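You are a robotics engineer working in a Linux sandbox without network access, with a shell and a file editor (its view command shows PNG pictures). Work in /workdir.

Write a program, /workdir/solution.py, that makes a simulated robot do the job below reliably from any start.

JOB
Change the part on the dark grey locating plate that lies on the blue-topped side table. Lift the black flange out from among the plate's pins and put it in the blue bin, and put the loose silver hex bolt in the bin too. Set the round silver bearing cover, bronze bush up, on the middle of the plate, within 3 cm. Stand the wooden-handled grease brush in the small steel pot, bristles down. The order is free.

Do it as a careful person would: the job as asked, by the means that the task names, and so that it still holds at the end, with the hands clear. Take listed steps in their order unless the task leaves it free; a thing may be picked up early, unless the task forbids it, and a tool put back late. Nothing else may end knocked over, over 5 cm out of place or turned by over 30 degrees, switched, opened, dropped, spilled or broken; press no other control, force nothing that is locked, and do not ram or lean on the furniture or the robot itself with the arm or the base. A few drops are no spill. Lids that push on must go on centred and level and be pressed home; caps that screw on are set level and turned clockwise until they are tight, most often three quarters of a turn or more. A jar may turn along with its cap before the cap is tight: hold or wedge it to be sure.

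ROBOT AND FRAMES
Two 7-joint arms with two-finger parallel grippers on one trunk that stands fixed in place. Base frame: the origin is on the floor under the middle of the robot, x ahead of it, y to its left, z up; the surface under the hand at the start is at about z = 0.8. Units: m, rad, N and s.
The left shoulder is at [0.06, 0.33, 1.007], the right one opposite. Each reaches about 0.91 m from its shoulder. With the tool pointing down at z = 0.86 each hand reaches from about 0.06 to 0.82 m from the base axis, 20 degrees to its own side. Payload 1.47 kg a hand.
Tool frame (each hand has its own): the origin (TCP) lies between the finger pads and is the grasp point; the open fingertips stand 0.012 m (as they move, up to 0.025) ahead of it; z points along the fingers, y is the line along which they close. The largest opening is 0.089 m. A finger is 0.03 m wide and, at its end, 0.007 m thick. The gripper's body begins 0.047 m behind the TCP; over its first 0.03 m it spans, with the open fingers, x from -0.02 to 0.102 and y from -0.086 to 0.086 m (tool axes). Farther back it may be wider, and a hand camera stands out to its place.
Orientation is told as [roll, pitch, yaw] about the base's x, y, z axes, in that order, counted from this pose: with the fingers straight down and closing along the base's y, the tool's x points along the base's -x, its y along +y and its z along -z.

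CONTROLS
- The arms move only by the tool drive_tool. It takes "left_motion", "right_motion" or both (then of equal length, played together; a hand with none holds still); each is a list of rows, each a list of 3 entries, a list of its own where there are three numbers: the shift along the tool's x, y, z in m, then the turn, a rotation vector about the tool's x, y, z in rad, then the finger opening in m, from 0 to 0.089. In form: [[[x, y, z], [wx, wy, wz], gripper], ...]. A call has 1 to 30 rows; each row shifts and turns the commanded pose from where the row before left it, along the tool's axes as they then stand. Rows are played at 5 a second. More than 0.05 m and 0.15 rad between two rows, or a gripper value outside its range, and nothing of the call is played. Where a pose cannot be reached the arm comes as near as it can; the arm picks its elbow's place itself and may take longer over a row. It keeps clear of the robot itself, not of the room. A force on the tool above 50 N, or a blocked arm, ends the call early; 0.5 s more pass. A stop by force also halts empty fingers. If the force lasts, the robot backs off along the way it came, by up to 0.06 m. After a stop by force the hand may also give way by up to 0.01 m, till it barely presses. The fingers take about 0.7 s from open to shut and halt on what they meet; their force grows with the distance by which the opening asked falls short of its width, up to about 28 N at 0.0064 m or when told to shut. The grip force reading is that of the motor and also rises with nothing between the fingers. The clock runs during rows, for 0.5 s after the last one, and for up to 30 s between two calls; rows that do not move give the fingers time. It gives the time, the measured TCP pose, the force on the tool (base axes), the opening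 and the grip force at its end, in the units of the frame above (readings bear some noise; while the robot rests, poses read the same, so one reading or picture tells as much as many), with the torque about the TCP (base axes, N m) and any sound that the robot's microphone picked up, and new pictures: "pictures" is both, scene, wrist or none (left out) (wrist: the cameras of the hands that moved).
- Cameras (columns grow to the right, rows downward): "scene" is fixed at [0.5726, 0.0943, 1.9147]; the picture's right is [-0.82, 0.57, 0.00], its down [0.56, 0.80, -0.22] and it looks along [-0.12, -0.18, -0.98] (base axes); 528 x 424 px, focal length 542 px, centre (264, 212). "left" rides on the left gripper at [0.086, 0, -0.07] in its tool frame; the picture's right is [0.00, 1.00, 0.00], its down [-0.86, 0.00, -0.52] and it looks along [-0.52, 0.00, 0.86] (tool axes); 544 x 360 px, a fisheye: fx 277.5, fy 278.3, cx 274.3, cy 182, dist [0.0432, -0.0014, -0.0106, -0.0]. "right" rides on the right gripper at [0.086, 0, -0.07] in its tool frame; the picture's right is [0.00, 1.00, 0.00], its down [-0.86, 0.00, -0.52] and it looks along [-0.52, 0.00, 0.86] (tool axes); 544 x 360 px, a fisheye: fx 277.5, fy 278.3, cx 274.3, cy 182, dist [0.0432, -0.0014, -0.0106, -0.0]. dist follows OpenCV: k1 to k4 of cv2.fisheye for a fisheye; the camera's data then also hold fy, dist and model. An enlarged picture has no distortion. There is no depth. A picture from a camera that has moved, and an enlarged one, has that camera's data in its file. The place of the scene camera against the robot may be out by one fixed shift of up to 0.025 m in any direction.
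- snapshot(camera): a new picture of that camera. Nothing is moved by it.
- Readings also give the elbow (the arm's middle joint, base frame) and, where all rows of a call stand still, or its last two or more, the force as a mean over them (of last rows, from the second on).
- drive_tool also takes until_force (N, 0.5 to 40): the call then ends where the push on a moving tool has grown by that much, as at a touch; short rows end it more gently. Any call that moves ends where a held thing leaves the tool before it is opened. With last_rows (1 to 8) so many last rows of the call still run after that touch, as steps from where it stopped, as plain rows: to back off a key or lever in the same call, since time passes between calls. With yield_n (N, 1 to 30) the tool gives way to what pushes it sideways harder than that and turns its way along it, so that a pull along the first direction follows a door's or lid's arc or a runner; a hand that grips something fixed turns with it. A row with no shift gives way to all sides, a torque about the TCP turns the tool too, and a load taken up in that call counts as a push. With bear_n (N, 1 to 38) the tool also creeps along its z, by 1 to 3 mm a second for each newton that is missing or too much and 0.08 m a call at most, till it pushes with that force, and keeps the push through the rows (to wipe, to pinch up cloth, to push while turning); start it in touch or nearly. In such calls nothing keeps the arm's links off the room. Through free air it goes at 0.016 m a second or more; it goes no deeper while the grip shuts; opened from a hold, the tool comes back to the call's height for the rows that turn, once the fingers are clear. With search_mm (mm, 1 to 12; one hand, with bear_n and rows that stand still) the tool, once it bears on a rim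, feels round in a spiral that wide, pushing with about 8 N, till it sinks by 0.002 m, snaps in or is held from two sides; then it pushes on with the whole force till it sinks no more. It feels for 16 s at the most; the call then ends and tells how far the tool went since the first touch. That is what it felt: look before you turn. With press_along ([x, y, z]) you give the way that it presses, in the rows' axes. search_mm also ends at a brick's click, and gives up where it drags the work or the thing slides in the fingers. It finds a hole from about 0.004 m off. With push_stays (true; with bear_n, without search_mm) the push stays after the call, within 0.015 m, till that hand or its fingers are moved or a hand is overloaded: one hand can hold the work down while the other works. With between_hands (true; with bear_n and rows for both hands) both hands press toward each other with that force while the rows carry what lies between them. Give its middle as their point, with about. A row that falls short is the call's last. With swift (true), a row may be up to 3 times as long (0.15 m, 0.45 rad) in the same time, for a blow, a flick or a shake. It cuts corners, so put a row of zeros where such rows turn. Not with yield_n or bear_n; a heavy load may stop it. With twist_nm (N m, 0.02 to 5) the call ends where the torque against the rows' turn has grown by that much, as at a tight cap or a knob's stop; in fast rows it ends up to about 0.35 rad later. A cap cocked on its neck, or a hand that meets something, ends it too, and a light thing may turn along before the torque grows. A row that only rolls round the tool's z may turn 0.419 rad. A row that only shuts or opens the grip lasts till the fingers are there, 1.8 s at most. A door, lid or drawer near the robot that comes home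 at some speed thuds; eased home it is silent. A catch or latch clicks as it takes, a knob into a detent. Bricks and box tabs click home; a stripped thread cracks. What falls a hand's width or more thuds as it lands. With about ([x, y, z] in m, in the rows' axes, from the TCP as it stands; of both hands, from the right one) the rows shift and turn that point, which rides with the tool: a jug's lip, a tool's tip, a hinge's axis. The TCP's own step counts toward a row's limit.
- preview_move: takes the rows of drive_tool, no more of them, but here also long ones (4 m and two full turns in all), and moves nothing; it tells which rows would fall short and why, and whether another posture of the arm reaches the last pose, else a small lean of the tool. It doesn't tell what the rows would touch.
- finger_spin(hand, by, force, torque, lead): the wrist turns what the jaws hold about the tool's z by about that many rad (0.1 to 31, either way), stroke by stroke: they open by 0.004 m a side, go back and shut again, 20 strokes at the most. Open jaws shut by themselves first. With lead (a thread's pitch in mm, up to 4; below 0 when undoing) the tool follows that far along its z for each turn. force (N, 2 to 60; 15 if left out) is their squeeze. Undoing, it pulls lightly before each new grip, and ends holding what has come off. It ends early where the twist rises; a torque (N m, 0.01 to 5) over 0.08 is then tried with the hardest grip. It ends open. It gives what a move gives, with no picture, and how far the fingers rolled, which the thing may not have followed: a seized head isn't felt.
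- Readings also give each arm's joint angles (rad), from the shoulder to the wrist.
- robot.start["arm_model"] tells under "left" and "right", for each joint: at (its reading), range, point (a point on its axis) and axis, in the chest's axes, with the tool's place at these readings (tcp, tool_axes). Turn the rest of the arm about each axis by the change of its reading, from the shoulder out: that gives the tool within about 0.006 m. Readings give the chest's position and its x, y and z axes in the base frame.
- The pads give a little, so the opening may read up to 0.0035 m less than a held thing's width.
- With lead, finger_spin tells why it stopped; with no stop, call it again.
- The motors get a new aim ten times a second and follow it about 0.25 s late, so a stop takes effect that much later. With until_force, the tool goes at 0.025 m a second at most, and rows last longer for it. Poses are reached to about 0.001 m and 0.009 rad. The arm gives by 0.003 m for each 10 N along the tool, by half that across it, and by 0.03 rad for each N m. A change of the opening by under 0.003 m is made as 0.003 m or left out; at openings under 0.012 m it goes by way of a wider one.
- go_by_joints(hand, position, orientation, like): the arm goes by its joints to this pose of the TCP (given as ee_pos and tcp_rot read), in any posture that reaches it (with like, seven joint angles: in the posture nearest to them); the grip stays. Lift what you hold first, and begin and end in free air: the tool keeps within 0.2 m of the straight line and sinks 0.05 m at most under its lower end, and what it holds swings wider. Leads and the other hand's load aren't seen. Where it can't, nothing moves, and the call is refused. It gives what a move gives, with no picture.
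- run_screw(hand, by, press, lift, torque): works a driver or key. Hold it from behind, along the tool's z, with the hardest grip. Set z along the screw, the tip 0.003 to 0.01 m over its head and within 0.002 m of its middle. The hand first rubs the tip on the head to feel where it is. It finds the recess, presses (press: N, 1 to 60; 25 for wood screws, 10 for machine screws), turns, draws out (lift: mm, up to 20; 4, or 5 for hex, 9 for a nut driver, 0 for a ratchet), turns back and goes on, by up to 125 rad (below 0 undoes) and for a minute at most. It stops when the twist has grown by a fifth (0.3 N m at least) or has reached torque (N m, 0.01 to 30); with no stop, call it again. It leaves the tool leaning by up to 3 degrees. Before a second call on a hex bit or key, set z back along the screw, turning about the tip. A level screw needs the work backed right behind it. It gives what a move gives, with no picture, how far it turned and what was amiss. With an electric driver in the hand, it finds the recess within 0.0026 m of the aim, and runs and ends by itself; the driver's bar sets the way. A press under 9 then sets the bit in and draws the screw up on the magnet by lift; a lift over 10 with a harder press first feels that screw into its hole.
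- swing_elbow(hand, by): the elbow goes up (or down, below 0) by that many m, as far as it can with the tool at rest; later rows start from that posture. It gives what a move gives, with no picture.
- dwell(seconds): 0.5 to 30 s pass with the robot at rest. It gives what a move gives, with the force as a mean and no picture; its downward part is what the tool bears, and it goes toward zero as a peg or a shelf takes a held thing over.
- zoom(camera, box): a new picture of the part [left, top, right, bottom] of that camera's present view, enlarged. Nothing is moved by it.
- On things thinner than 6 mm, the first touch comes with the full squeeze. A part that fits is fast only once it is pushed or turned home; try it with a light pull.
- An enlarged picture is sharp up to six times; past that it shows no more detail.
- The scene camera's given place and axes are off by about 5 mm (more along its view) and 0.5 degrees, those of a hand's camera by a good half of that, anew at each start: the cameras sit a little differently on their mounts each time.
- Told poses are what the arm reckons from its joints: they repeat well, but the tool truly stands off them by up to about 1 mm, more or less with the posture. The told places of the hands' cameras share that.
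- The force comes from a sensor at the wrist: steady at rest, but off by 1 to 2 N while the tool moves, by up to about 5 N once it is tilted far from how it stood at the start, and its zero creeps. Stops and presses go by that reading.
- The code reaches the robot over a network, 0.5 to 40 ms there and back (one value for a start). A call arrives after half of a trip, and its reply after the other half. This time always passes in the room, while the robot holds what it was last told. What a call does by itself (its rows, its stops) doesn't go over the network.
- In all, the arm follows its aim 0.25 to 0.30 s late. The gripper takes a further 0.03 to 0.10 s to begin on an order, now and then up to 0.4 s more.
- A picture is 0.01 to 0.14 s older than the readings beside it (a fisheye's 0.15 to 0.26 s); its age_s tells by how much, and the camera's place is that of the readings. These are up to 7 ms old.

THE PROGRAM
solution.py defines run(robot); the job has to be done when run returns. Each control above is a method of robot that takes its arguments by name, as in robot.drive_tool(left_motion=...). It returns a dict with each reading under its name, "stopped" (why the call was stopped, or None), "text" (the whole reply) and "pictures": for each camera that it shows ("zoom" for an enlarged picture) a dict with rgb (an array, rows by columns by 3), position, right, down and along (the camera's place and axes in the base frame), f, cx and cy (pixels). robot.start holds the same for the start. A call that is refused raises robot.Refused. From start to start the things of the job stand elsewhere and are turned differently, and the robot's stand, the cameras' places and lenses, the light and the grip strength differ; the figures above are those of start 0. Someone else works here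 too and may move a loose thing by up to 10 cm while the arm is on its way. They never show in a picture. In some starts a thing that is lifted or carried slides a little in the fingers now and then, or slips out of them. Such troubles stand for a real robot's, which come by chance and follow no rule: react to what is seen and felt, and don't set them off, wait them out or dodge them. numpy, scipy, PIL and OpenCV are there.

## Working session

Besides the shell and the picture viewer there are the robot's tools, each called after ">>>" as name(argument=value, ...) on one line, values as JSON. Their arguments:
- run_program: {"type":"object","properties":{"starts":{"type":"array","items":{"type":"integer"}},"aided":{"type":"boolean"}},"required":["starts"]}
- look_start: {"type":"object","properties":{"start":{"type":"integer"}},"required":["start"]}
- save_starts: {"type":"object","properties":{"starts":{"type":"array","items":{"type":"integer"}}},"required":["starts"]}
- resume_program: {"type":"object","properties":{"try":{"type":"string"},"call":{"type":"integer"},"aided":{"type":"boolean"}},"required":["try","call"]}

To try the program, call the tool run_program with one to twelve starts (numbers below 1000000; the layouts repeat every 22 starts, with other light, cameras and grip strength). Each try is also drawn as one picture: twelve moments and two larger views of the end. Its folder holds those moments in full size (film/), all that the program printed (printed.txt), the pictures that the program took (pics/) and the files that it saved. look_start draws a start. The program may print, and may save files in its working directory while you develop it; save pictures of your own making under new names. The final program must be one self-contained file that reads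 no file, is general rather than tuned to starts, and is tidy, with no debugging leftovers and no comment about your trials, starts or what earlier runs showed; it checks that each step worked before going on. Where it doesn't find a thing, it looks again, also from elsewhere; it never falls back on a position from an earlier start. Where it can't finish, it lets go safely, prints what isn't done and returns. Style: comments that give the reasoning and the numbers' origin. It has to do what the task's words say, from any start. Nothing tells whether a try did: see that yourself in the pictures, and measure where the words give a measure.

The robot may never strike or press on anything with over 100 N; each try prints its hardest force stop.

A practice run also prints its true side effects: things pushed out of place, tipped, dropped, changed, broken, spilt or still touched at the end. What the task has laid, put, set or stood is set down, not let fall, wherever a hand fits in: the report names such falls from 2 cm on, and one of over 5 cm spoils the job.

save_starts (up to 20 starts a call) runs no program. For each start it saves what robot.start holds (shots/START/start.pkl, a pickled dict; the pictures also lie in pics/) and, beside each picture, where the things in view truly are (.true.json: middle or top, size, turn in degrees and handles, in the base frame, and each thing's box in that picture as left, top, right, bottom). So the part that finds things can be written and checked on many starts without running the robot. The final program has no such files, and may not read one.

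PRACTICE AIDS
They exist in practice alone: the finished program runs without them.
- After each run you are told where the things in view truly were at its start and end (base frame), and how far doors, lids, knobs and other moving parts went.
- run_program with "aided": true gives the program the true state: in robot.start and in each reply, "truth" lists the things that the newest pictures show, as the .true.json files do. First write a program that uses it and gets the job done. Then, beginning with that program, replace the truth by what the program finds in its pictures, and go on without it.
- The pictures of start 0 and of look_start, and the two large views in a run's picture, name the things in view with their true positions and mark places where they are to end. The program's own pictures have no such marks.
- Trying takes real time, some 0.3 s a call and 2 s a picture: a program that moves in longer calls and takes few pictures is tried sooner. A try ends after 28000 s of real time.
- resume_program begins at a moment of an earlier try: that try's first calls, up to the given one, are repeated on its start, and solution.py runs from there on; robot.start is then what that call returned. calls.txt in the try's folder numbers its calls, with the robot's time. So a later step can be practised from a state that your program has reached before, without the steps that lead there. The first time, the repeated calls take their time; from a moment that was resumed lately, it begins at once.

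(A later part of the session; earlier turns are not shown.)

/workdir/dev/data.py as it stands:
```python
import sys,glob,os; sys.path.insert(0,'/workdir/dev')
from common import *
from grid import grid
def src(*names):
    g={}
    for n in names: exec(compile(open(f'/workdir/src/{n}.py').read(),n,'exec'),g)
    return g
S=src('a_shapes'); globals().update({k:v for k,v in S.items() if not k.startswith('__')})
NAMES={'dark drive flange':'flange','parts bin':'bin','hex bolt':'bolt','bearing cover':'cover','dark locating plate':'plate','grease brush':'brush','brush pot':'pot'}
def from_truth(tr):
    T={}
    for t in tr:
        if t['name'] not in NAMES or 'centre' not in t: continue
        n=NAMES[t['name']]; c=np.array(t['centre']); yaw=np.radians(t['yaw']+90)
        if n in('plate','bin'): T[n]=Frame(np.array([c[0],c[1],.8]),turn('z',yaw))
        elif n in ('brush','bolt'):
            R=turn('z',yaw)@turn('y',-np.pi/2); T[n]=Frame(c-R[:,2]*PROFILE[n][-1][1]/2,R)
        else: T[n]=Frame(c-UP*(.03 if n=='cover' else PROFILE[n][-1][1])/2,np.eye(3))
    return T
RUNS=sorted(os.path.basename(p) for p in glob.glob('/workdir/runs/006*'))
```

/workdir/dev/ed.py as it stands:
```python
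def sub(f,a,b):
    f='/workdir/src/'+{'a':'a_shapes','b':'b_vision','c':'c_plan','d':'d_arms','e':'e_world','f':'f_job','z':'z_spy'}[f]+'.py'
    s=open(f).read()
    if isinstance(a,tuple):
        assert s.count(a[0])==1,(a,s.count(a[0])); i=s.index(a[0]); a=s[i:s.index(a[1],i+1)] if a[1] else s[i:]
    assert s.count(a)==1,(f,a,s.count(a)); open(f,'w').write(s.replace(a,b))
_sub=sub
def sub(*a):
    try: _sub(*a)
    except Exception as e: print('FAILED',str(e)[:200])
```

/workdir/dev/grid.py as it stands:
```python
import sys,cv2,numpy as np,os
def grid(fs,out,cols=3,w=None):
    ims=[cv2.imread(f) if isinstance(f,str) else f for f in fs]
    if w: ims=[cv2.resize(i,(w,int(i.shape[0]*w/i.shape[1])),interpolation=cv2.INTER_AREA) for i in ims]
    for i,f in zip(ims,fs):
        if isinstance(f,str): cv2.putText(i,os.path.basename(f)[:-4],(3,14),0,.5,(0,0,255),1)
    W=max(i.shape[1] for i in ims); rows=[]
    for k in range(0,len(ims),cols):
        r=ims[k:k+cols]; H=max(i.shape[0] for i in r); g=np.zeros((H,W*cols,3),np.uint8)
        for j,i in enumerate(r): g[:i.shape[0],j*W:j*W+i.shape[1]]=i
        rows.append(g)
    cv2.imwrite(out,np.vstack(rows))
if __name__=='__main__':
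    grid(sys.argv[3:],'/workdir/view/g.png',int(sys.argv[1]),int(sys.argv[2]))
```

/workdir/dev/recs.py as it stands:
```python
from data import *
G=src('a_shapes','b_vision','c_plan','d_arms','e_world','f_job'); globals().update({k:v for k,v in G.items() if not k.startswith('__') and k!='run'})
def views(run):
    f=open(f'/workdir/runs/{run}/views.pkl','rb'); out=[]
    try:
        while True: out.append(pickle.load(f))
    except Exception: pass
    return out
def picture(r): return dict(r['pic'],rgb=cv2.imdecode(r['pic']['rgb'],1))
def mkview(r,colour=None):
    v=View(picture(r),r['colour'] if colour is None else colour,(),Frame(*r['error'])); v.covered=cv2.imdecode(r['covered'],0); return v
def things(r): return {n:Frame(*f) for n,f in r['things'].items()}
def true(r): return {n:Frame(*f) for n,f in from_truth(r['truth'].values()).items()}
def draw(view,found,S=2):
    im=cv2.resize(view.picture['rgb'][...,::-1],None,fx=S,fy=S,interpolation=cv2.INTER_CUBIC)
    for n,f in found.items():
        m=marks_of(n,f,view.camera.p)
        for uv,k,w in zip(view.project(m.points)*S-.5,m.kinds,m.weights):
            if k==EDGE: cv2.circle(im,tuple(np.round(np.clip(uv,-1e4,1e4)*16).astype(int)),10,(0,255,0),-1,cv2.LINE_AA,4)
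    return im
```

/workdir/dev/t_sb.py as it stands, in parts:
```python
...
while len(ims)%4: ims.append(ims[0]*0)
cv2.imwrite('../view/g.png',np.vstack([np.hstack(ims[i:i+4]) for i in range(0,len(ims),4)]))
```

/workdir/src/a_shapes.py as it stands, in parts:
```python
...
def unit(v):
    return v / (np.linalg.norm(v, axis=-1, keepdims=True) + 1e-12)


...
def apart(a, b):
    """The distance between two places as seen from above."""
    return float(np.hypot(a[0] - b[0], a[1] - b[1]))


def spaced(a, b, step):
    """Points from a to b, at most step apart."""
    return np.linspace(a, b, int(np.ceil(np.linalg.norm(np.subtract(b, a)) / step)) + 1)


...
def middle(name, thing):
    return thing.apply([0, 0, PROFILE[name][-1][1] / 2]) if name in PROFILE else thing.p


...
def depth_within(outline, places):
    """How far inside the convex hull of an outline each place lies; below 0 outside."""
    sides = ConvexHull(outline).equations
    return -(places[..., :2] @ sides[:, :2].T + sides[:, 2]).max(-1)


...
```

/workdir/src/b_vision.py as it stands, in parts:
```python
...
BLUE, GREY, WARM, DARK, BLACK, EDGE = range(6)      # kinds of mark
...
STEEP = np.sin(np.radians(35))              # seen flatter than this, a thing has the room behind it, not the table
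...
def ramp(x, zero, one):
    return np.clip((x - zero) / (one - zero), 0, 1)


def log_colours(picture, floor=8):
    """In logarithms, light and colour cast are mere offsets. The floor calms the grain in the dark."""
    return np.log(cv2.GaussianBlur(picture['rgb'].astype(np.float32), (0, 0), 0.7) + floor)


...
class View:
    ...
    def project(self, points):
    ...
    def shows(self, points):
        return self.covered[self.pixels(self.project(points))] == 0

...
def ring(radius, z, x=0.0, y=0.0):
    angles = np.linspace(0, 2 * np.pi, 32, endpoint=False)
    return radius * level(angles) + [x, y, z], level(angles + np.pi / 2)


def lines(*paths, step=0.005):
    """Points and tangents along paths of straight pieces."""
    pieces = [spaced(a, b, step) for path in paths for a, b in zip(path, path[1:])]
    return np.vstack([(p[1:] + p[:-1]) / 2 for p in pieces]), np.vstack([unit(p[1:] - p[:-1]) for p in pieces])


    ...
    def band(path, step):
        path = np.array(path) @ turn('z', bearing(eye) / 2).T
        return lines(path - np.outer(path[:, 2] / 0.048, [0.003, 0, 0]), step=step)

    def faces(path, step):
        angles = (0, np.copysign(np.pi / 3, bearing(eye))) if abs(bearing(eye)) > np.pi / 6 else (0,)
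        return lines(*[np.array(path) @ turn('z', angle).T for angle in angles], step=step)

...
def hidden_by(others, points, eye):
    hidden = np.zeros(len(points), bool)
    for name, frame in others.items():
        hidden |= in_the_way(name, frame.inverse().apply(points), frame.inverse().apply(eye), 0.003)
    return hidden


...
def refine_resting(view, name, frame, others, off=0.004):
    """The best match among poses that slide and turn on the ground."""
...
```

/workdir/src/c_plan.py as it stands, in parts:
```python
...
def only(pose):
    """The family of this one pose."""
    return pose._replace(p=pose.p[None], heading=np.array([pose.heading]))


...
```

>>> run_program(starts=[1,2,3,4,6,7], aided=true)

```text
start 1: the program ran to its end; ended at 213 s after 107 calls; force stops 0; side effects: none; picture: runs/031_start1/film.png
truly, at the start (base frame, m): dark drive flange middle [0.78, -0.05, 0.846], turned -90.0 degrees; parts bin middle [0.511, 0.217, 0.862], turned -14.0 degrees; hex bolt middle [0.376, -0.007, 0.807], turned -90.0 degrees; bearing cover middle [0.542, -0.203, 0.815], turned 16.0 degrees; dark locating plate middle [0.78, -0.05, 0.846], turned -90.0 degrees; grease brush middle [0.36, -0.155, 0.811], turned -90.0 degrees; brush pot top [0.591, 0.014, 0.804], turned 152.0 degrees; bronze bush of cover one middle [0.542, -0.203, 0.834], slid to 0.0 (shut 0.0, open 0.014); brush pot middle [0.591, 0.014, 0.84], turned 152.0 degrees
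truly, at the end (base frame, m): dark drive flange middle [0.78, -0.05, 0.847], turned -90.0 degrees; parts bin middle [0.467, 0.187, 0.862], turned -15.0 degrees; hex bolt middle [0.702, -0.176, 0.821], turned -173.0 degrees; bearing cover middle [0.542, -0.203, 0.815], turned 16.0 degrees; dark locating plate middle [0.78, -0.05, 0.846], turned -90.0 degrees; grease brush middle [0.36, -0.155, 0.811], turned -90.0 degrees; brush pot top [0.591, 0.014, 0.804], turned 152.0 degrees
truly, parts that move: bronze bush of cover one slides from 0 (shut) to 14 (open) mm: 0 at the start, 0 to 0 on the way, 0 at the end
Setback: the bolt slipped out of the fingers
Setback: stopped in row 8 (right hand): the held thing left the tool
Setback: stopped in row 3 (left hand): the force on the tool changed by as much as was asked
Not done: the bolt was not seen in its place (bin).

start 2: the program ran to its end; ended at 129 s after 71 calls; force stops 0; side effects: none; picture: runs/031_start2/film.png
truly, at the start (base frame, m): dark drive flange middle [0.78, -0.1, 0.846], turned -90.0 degrees; parts bin middle [0.481, 0.119, 0.862], turned 98.0 degrees; hex bolt middle [0.376, -0.057, 0.807], turned -90.0 degrees; bearing cover middle [0.574, -0.046, 0.815], turned 179.0 degrees; dark locating plate middle [0.78, -0.1, 0.846], turned -90.0 degrees; grease brush middle [0.36, -0.205, 0.811], turned -90.0 degrees; brush pot top [0.51, -0.135, 0.804], turned -6.0 degrees; brush pot middle [0.51, -0.135, 0.84], turned -6.0 degrees; bronze bush of cover one middle [0.574, -0.046, 0.834], slid to 0.0 (shut 0.0, open 0.014)
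truly, at the end (base frame, m): dark drive flange middle [0.78, -0.1, 0.847], turned -90.0 degrees; parts bin middle [0.481, 0.119, 0.862], turned 98.0 degrees; hex bolt middle [0.681, -0.238, 0.821], turned 18.0 degrees; bearing cover middle [0.574, -0.046, 0.815], turned 179.0 degrees; dark locating plate middle [0.78, -0.1, 0.846], turned -90.0 degrees; grease brush middle [0.36, -0.205, 0.811], turned -90.0 degrees; brush pot top [0.51, -0.135, 0.804], turned -6.0 degrees
truly, parts that move: bronze bush of cover one slides from 0 (shut) to 14 (open) mm: 0 at the start, 0 to 0 on the way, 0 at the end
Not done: the bolt was not seen in its place (bin).

start 3: the program ran to its end; ended at 291 s after 153 calls; force stops 0; side effects: none; picture: runs/031_start3/film.png
truly, at the start (base frame, m): dark drive flange middle [0.78, -0.05, 0.846], turned -90.0 degrees; parts bin middle [0.45, 0.208, 0.862], turned 153.0 degrees; hex bolt middle [0.376, -0.007, 0.807], turned -90.0 degrees; bearing cover middle [0.585, -0.181, 0.815], turned -57.0 degrees; dark locating plate middle [0.78, -0.05, 0.846], turned -90.0 degrees; grease brush middle [0.36, -0.155, 0.811], turned -90.0 degrees; brush pot top [0.541, -0.055, 0.804], turned 85.0 degrees; brush pot middle [0.541, -0.055, 0.84], turned 85.0 degrees; bronze bush of cover one middle [0.585, -0.181, 0.834], slid to 0.0 (shut 0.0, open 0.014)
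truly, at the end (base frame, m): dark drive flange middle [0.78, -0.05, 0.847], turned -90.0 degrees; parts bin middle [0.45, 0.208, 0.862], turned 153.0 degrees; hex bolt middle [0.683, -0.189, 0.821], turned -72.0 degrees; bearing cover middle [0.585, -0.181, 0.815], turned -57.0 degrees; dark locating plate middle [0.78, -0.05, 0.846], turned -90.0 degrees; grease brush middle [0.36, -0.155, 0.811], turned -90.0 degrees; brush pot top [0.541, -0.055, 0.804], turned 85.0 degrees
truly, parts that move: bronze bush of cover one slides from 0 (shut) to 14 (open) mm: 0 at the start, 0 to 0 on the way, 0 at the end
Setback: stopped in row 4 (left hand): the force on the tool changed by as much as was asked
Setback: stopped in row 3 (left hand): the force on the tool changed by as much as was asked
Setback: stopped in row 3 (left hand): the force on the tool changed by as much as was asked
Setback: stopped in row 3 (left hand): the force on the tool changed by as much as was asked
Setback: stopped in row 3 (left hand): the force on the tool changed by as much as was asked
Setback: stopped in row 3 (left hand): the force on the tool changed by as much as was asked
Setback: stopped in row 2 (left hand): the force on the tool changed by as much as was asked
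Not done: the bolt was not seen in its place (bin).

start 4: the program ran to its end; ended at 131 s after 71 calls; force stops 0; side effects: none; picture: runs/031_start4/film.png
truly, at the start (base frame, m): dark drive flange middle [0.78, -0.05, 0.846], turned -90.0 degrees; parts bin middle [0.535, 0.235, 0.862], turned 107.0 degrees; hex bolt middle [0.376, -0.007, 0.807], turned -90.0 degrees; bearing cover middle [0.579, -0.149, 0.815], turned -46.0 degrees; dark locating plate middle [0.78, -0.05, 0.846], turned -90.0 degrees; grease brush middle [0.36, -0.155, 0.811], turned -90.0 degrees; brush pot top [0.577, -0.005, 0.804], turned -145.0 degrees
truly, at the end (base frame, m): dark drive flange middle [0.78, -0.05, 0.847], turned -90.0 degrees; parts bin middle [0.535, 0.235, 0.862], turned 107.0 degrees; hex bolt middle [0.682, -0.191, 0.821], turned -72.0 degrees; bearing cover middle [0.579, -0.149, 0.815], turned -46.0 degrees; dark locating plate middle [0.78, -0.05, 0.846], turned -90.0 degrees; grease brush middle [0.36, -0.155, 0.811], turned -90.0 degrees; brush pot top [0.577, -0.005, 0.804], turned -145.0 degrees
truly, parts that move: bronze bush of cover one slides from 0 (shut) to 14 (open) mm: 0 at the start, 0 to 0 on the way, 0 at the end
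Not done: the bolt was not seen in its place (bin).

start 6: the program ran to its end; ended at 304 s after 207 calls; force stops 0; side effects: none; picture: runs/031_start6/film.png
truly, at the start (base frame, m): dark drive flange middle [0.73, -0.1, 0.846], turned -90.0 degrees; parts bin middle [0.473, 0.211, 0.862], turned 95.0 degrees; hex bolt middle [0.326, -0.057, 0.807], turned -90.0 degrees; bearing cover middle [0.483, -0.172, 0.815], turned -148.0 degrees; dark locating plate middle [0.73, -0.1, 0.846], turned -90.0 degrees; grease brush middle [0.31, -0.205, 0.811], turned -90.0 degrees; brush pot top [0.508, -0.053, 0.804], turned -19.0 degrees; bronze bush of cover one middle [0.483, -0.172, 0.834], slid to 0.0 (shut 0.0, open 0.014); brush pot middle [0.508, -0.053, 0.84], turned -19.0 degrees
truly, at the end (base frame, m): dark drive flange middle [0.73, -0.1, 0.847], turned -90.0 degrees; parts bin middle [0.473, 0.211, 0.862], turned 95.0 degrees; hex bolt middle [0.631, -0.22, 0.821], turned -73.0 degrees; bearing cover middle [0.483, -0.172, 0.815], turned -148.0 degrees; dark locating plate middle [0.73, -0.1, 0.846], turned -90.0 degrees; grease brush middle [0.31, -0.205, 0.811], turned -90.0 degrees; brush pot top [0.508, -0.053, 0.804], turned -19.0 degrees
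truly, parts that move: bronze bush of cover one slides from 0 (shut) to 14 (open) mm: 0 at the start, 0 to 0 on the way, 0 at the end
Setback: the bolt is not where it was
Setback: the bolt is not where it was
Setback: no grip on the bolt is in reach and has room
Setback: the fingers closed to 0.000 m instead of 0.048 m
Setback: the bolt is not where it was
Setback: stopped in row 5 (left hand): the force on the tool changed by as much as was asked
Setback: stopped in row 5 (left hand): the force on the tool changed by as much as was asked
Not done: the bolt was not seen in its place (bin).

start 7: the program ran to its end; ended at 419 s after 196 calls; force stops 0; side effects: none; picture: runs/031_start7/film.png
truly, at the start (base frame, m): dark drive flange middle [0.73, -0.1, 0.846], turned -90.0 degrees; parts bin middle [0.452, 0.16, 0.862], turned -34.0 degrees; hex bolt middle [0.326, -0.057, 0.807], turned -90.0 degrees; bearing cover middle [0.506, -0.226, 0.815], turned 87.0 degrees; dark locating plate middle [0.73, -0.1, 0.846], turned -90.0 degrees; grease brush middle [0.31, -0.205, 0.811], turned -90.0 degrees; brush pot top [0.464, -0.099, 0.804], turned 111.0 degrees; brush pot middle [0.464, -0.099, 0.84], turned 111.0 degrees; bronze bush of cover one middle [0.506, -0.226, 0.834], slid to 0.0 (shut 0.0, open 0.014)
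truly, at the end (base frame, m): dark drive flange middle [0.73, -0.1, 0.847], turned -90.0 degrees; parts bin middle [0.452, 0.16, 0.862], turned -34.0 degrees; hex bolt middle [0.631, -0.22, 0.821], turned -72.0 degrees; bearing cover middle [0.506, -0.226, 0.815], turned 87.0 degrees; dark locating plate middle [0.73, -0.1, 0.846], turned -90.0 degrees; grease brush middle [0.31, -0.205, 0.811], turned -90.0 degrees; brush pot top [0.464, -0.099, 0.804], turned 111.0 degrees
truly, parts that move: bronze bush of cover one slides from 0 (shut) to 14 (open) mm: 0 at the start, 0 to 0 on the way, 0 at the end
Setback: stopped in row 3 (right hand): the force on the tool changed by as much as was asked
Setback: stopped in row 3 (right hand): the force on the tool changed by as much as was asked
Setback: stopped in row 3 (right hand): the force on the tool changed by as much as was asked
Setback: stopped in row 3 (right hand): the force on the tool changed by as much as was asked
Setback: stopped in row 3 (right hand): the force on the tool changed by as much as was asked
Setback: stopped in row 3 (right hand): the force on the tool changed by as much as was asked
Setback: stopped in row 3 (right hand): the force on the tool changed by as much as was asked
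Not done: the bolt was not seen in its place (bin).
```

```bash
cd /workdir && for s in 1 3 6 7; do echo == $s; grep -E 'PLAN|stop ' runs/031_start$s/log.txt | tail -n +3 | sed -E 's/stopped in row ([0-9]+) .*the \[/\1 [/' | cut -c1-140 | tail -7; done; cd dev; cat > t_fb2.py <<'E'
from recs import *
import glob,os
ims=[]
for d in sorted(glob.glob('/workdir/runs/031_*'))+['/workdir/runs/029_start42']:
    run=os.path.basename(d); R=views(run); seen=[]
    for r,nx in zip(R,R[1:]):
        if 'bolt' not in nx['things'] or r['n']<15: continue
        f=things(nx)['bolt']; c=middle('bolt',f)
        if apart(c,r['truth']['bolt']['centre'])<.02 or any(apart(c,s)<.02 for s in seen): continue
        seen.append(c); v=mkview(r); im=draw(v,{'bolt':f},2)
        hull=nx['table'][ConvexHull(nx['table']).vertices]; hull=np.vstack([spaced(a,b,.005) for a,b in zip(hull,np.roll(hull,1,0))])
        for uv in v.project(np.c_[hull,np.full(len(hull),.8)])*2: cv2.circle(im,tuple(np.clip(uv,-1e4,1e4).astype(int)),1,(0,0,255),-1)
        u,w=(v.project(c)*2).astype(int); h=110
        a=cv2.resize(np.pad(im,((300,300),(300,300),(0,0)))[w+300-h:w+300+h,u+300-h:u+300+h],(300,300))
        m=refine_resting(v,'bolt',f,{k:x for k,x in things(nx).items() if k!='bolt'})
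        cv2.putText(a,'%s %d %s %.2f/%.2f d%.0f'%(run[4:].replace('start','s'),r['n'],r['cam'][0],m.fit,m.seen,1000*depth_within(nx['table'],c)),(2,14),0,.5,(0,255,255),2); ims.append(a)
while len(ims)%4: ims.append(ims[0]*0)
cv2.imwrite('../view/g.png',np.vstack([np.hstack(ims[i:i+4]) for i in range(0,len(ims),4)]))
E
python t_fb2.py
```

```text
== 1
 46  79.6 PLAN bolt  right room 14 h-94 t-20 r0 [ 0.695 -0.245  0.83 ] -> right room 20 h-80 t-20 r0 [ 0.682 -0.197  0.845]
 49  90.9 PLAN bolt  right room 10 h275 t-20 r0 [ 0.7   -0.238  0.83 ] -> right room 20 h-80 t-20 r0 [ 0.68  -0.189  0.845]
 57 108.3 stop 8 [([0.7017, -0.1134, 0.8587], [0.2, -0.2, -0.1], 0.0)]
 70 135.1 PLAN bolt  right room 20 h193 t-20 r0 [0.398 0.319 0.83 ] -> right room 20 h-80 t-20 r0 [ 0.682 -0.198  0.845]
 77 158.3 PLAN bolt  left room 20 h0 t15 r0 [0.355 0.321 0.83 ] -> left room 20 h-20 t15 r0 [0.695 0.091 0.844]
 86 169.7 stop stopped in row 3 (left hand): the force on the tool changed by as much as was asked; the c [([0.3544, 0.3215, 0.866], [-0.6, 
== 3
112 206.8 PLAN bolt  left room 20 h360 t-5 r0 [0.64  0.322 0.828] -> left room 10 h50 t-5 r0 [0.478 0.267 0.832]
117 225.8 stop stopped in row 3 (left hand): the force on the tool changed by as much as was asked; the c [([0.6412, 0.3224, 0.866], [0.3, -
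125 233.1 PLAN bolt  left room 20 h360 t0 r0 [0.64  0.323 0.826] -> left room 10 h40 t0 r0 [0.477 0.267 0.83 ]
130 251.9 stop stopped in row 3 (left hand): the force on the tool changed by as much as was asked; the c [([0.6406, 0.3221, 0.8662], [0.5, 
138 259.1 PLAN bolt  left room 20 h356 t-5 r0 [0.63  0.319 0.828] -> left room 10 h50 t-5 r0 [0.478 0.267 0.832]
141 271.6 PLAN bolt  left room 8 h375 t-10 r0 [0.586 0.322 0.829] -> left room 8 h50 t-10 r0 [0.478 0.268 0.833]
146 283.8 stop stopped in row 2 (left hand): the force on the tool changed by as much as was asked; the c [([0.5881, 0.3249, 0.8751], [0.2, 
== 6
 83 132.9 PLAN bolt  left room 14 h187 t0 r0 [ 0.601 -0.048  0.838] -> left room 8 h-80 t0 r0 [0.51  0.19  0.828]
114 182.3 PLAN bolt  left room 14 h185 t0 r0 [ 0.6   -0.038  0.838] -> left room 8 h-90 t0 r0 [0.495 0.188 0.828]
145 224.9 PLAN bolt  left room 14 h189 t-5 r0 [ 0.606 -0.052  0.84 ] -> left room 6 h100 t-5 r0 [0.513 0.228 0.83 ]
166 249.3 PLAN bolt staged left room 4 h83 t-20 r0 [0.59  0.192 0.833] -> left room 20 h20 t-20 r0 [0.402 0.024 0.834]
179 269.4 stop stopped in row 5 (left hand): the force on the tool changed by as much as was asked; the c [([0.5905, 0.1927, 0.8344], [-1.1,
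187 277.0 PLAN bolt  left room 4 h83 t-20 r0 [0.59  0.194 0.833] -> left room 8 h0 t-20 r0 [0.511 0.212 0.834]
200 296.6 stop stopped in row 5 (left hand): the force on the tool changed by as much as was asked; the c [([0.5894, 0.1936, 0.8346], [-0.3,
== 7
138 289.4 PLAN bolt  right room 20 h184 t-5 r0 [0.325 0.27  0.828] -> right room 10 h40 t-5 r0 [0.418 0.113 0.832]
145 307.1 PLAN bolt  right room 20 h179 t-5 r0 [0.317 0.272 0.828] -> right room 8 h30 t-5 r0 [0.409 0.102 0.832]
150 317.8 stop stopped in row 3 (right hand): the force on the tool changed by as much as was asked; the  [([0.316, 0.2734, 0.8661], [-0.4, 
163 347.2 PLAN bolt  right room 20 h184 t-5 r0 [0.325 0.27  0.828] -> right room 8 h50 t-5 r0 [0.407 0.095 0.832]
169 362.9 stop stopped in row 3 (right hand): the force on the tool changed by as much as was asked; the  [([0.3187, 0.2723, 0.866], [-0.5, 
182 391.7 PLAN bolt  right room 20 h183 t-10 r0 [0.328 0.27  0.829] -> right room 8 h40 t-10 r0 [0.41  0.102 0.833]
188 407.9 stop stopped in row 3 (right hand): the force on the tool changed by as much as was asked; the  [([0.3257, 0.2724, 0.8661], [-0.1,
```

View /workdir/view/g.png

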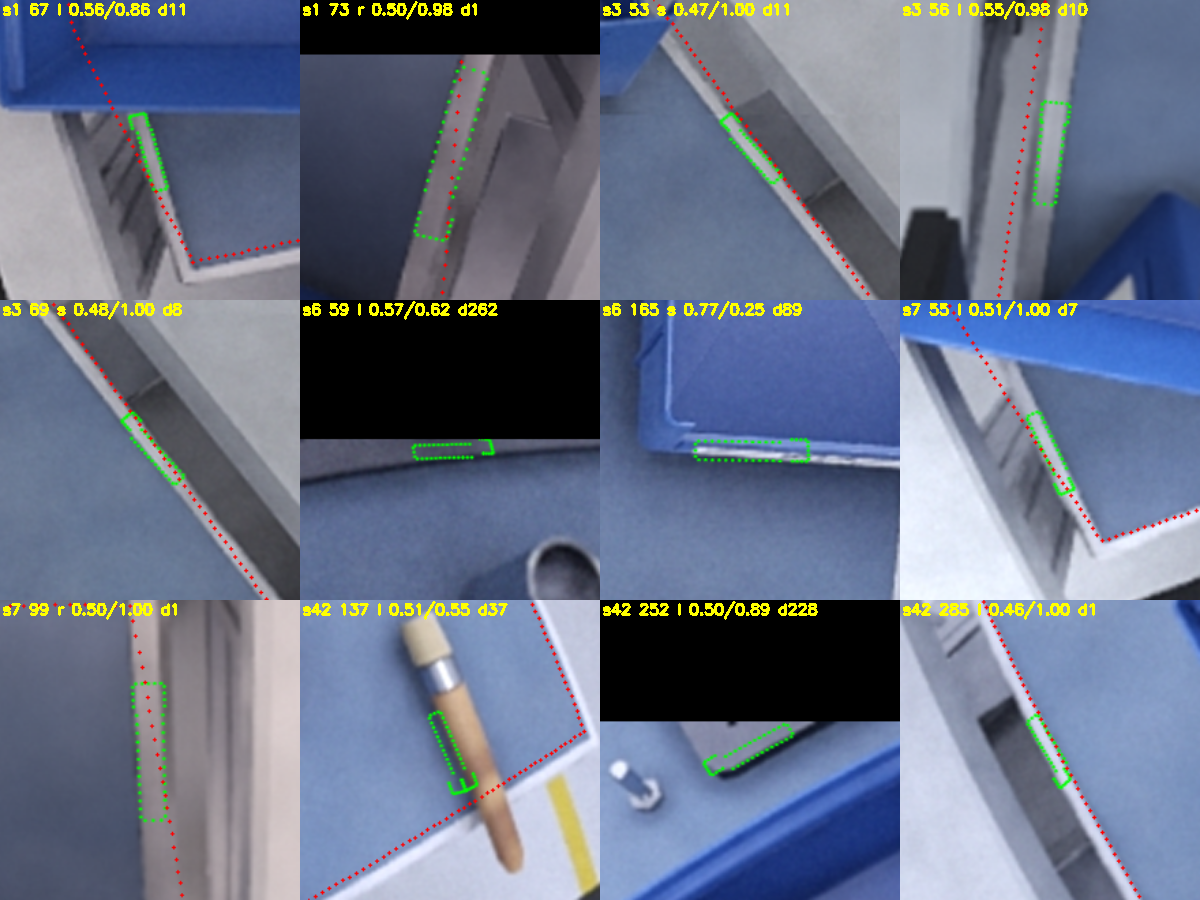

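```bash
cd /workdir/dev && cat > t_sb.py <<'E'
from recs import *
import glob,os
ims=[]
for d in sorted(glob.glob('/workdir/runs/%s_*'%sys.argv[1])):
  run=os.path.basename(d); k={}
  for r in views(run):
    if r['load'] or 'bolt' not in r['truth'] or abs(r['truth']['bolt']['centre'][2]-.821)>.002: continue
    v=mkview(r); c=np.array(r['truth']['bolt']['centre']); T=true(r); T.pop('bolt')
    if not v.shows(c) or unit(v.camera.p-c)[2]<STEEP or hidden_by(T,c[None],v.camera.p)[0]: continue
    k[r['cam']=='scene']=k.get(r['cam']=='scene',0)+1
    if k[r['cam']=='scene']>(1 if r['cam']=='scene' else 3): continue
    u,w=v.project(c).astype(int); half=int(.045*v.picture['f']/np.linalg.norm(c-v.camera.p))
    im=np.pad(v.picture['rgb'][...,::-1],((300,300),(300,300),(0,0)))[w+300-half:w+300+half,u+300-half:u+300+half]
    lg=(log_colours(v.picture)-r['colour'])[...,1]
    g=np.pad(lg,300)[w+300-half:w+300+half,u+300-half:u+300+half]
    print(run,r['n'],r['cam'],'median %.2f max %.2f min %.2f'%(np.median(g),g[half//2:-half//2,half//2:-half//2].max(),g[half//2:-half//2,half//2:-half//2].min()))
    g=(255*ramp(g-np.median(g),-.4,.4)).astype(np.uint8)
    a=np.hstack([cv2.resize(im,(160,160),interpolation=cv2.INTER_CUBIC),cv2.cvtColor(cv2.resize(g,(160,160)),cv2.COLOR_GRAY2BGR)])
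    cv2.putText(a,'%s %d %s'%(run[9:],r['n'],r['cam']),(2,12),0,.45,(0,255,255)); ims.append(a)
ims=ims[:28]
while len(ims)%4: ims.append(ims[0]*0)
cv2.imwrite('../view/g.png',np.vstack([np.hstack(ims[i:i+4]) for i in range(0,len(ims),4)]))
E
python t_sb.py 031
```

```text
031_start1 65 scene median -0.05 max 0.46 min -0.89
031_start1 99 left median 0.05 max 0.71 min -0.90
031_start1 103 right median -0.06 max 0.55 min -1.12
031_start1 105 right median 0.00 max 0.64 min -0.59
031_start2 57 scene median 0.02 max 0.78 min -0.77
031_start2 63 left median -0.16 max 0.22 min -0.96
031_start2 67 right median 0.04 max 0.51 min -0.99
031_start2 69 right median -0.10 max 0.44 min -0.70
031_start3 53 scene median -0.09 max 0.57 min -0.60
031_start4 57 scene median -0.08 max 0.77 min -0.76
031_start4 59 left median -0.14 max 0.50 min -1.26
031_start4 63 left median -0.38 max 0.38 min -1.44
031_start4 67 right median -0.01 max 0.63 min -0.79
031_start6 57 scene median -0.00 max 0.66 min -1.41
031_start6 62 left median -0.15 max 0.57 min -1.20
031_start6 68 left median -0.15 max 0.49 min -1.47
031_start6 85 left median -0.14 max 0.57 min -1.19
031_start7 53 scene median -0.01 max 0.49 min -1.84
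```

View /workdir/view/g.png

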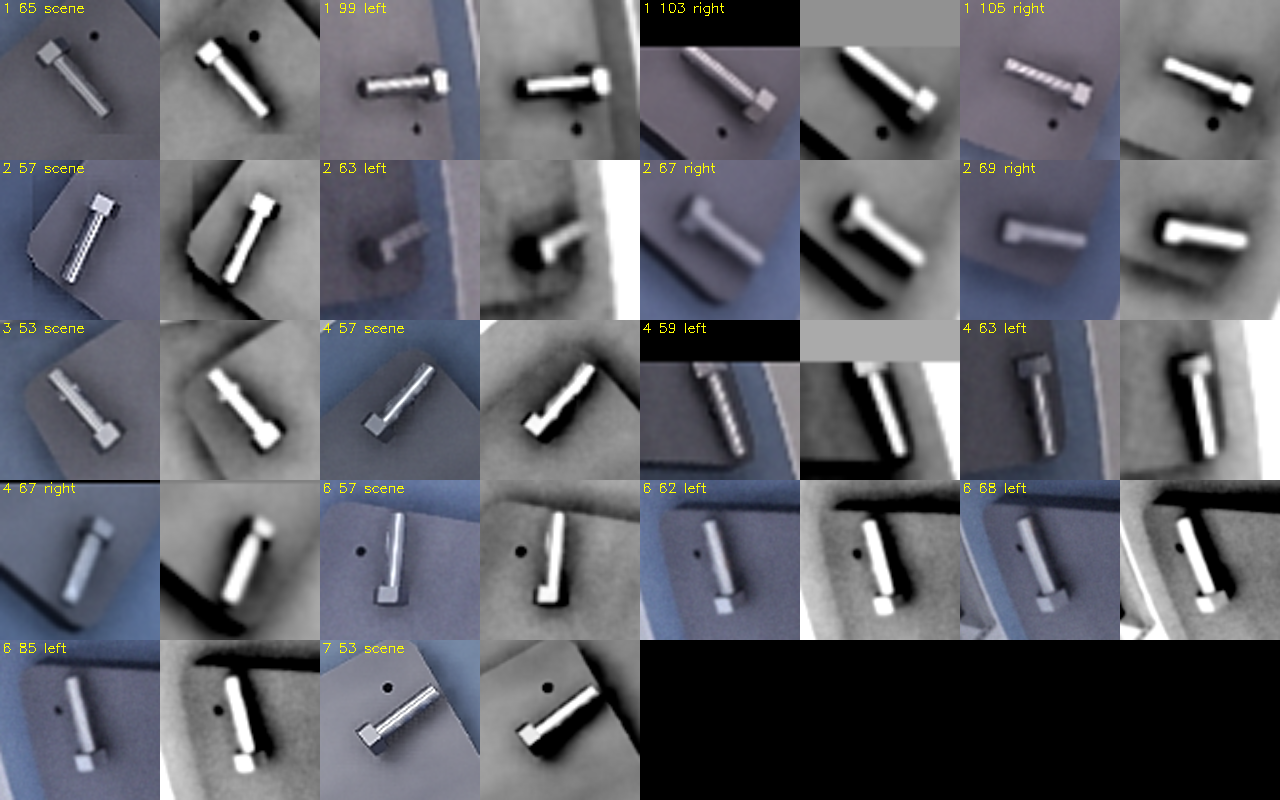

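```bash
cd /workdir && cp -r src src_v30 && cd dev && cat data.py | head -30; python - <<'E'
from ed import sub
sub('b',"BLUE, GREY, WARM, DARK, BLACK, EDGE = range(6)      # kinds of mark","BLUE, GREY, WARM, DARK, BLACK, GLINT, EDGE = range(7)       # kinds of mark")
sub('b',"""        colours = [ramp(blueness, 0.1, 0.25), ramp(blueness, -0.06, -0.15) - warm, warm, dark, black]
""","""        grey = ramp(blueness, -0.06, -0.15) - warm
        # The bolt stands out as grey amid colour, or else, on the plate, as about 0.5 brighter.
        glint = grey * np.maximum(1 - surroundings(grey), ramp(logs[..., 1] - surroundings(logs[..., 1]), 0.1, 0.3))
        colours = [ramp(blueness, 0.1, 0.25), grey, warm, dark, black, glint]
""")
sub('b',"def table_colour(picture):",'''def surroundings(values):
    """Each pixel's median over a square twice as wide as the bolt ever shows. OpenCV does that in bytes only."""
    return (cv2.medianBlur(np.clip(128.5 + 40 * values, 0, 255).astype(np.uint8), 61).astype(np.float32) - 128) / 40


def table_colour(picture):''')
sub('b',("""    return [(EDGE, 2, faces(head, 0.002))""","def side_marks"),'''    # Unlike those of the table's pale edging, its edges do not run on past its ends.
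    beyond = lines(*[[(0.002, y, z) for z in span] for y in (-0.004, 0.004) for span in ((-0.02, -0.008), (0.056, 0.068))],
                   step=0.003)
    return [(EDGE, 2, faces(head, 0.002)), (EDGE, 3, band(shank, 0.003)), (EDGE, -2, beyond),
            (GLINT, 1.5, faces([(0.008, -0.004, 0.004), (0.008, 0.004, 0.004)], 0.001)),
            (GLINT, 3, band([(0.005, 0, 0.01), (0.005, 0, 0.047)], 0.002)),
            (GLINT, -3, band(around, 0.003)), (GLINT, -2, lines(behind, step=0.003))]


''')
sub('b',"""                (GREY, 2, ring(0.003, 0.048)), (GREY, 2, ring(0.0068, 0.008)),
                (GREY, -2, ring(0.009, 0.048)), (GREY, -3, ring(0.013, 0.008))]""","""                (GLINT, 2, ring(0.003, 0.048)), (GLINT, 2, ring(0.0068, 0.008)),
                (GLINT, -2, ring(0.009, 0.048)), (GLINT, -3, ring(0.013, 0.008))]""")
E
```

```text
import sys,glob,os; sys.path.insert(0,'/workdir/dev')
from common import *
from grid import grid
def src(*names):
    g={}
    for n in names: exec(compile(open(f'/workdir/src/{n}.py').read(),n,'exec'),g)
    return g
S=src('a_shapes'); globals().update({k:v for k,v in S.items() if not k.startswith('__')})
NAMES={'dark drive flange':'flange','parts bin':'bin','hex bolt':'bolt','bearing cover':'cover','dark locating plate':'plate','grease brush':'brush','brush pot':'pot'}
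def from_truth(tr):
    T={}
    for t in tr:
        if t['name'] not in NAMES or 'centre' not in t: continue
        n=NAMES[t['name']]; c=np.array(t['centre']); yaw=np.radians(t['yaw']+90)
        if n in('plate','bin'): T[n]=Frame(np.array([c[0],c[1],.8]),turn('z',yaw))
        elif n in ('brush','bolt'):
            R=turn('z',yaw)@turn('y',-np.pi/2); T[n]=Frame(c-R[:,2]*PROFILE[n][-1][1]/2,R)
        else: T[n]=Frame(c-UP*(.03 if n=='cover' else PROFILE[n][-1][1])/2,np.eye(3))
    return T
RUNS=sorted(os.path.basename(p) for p in glob.glob('/workdir/runs/006*'))
```

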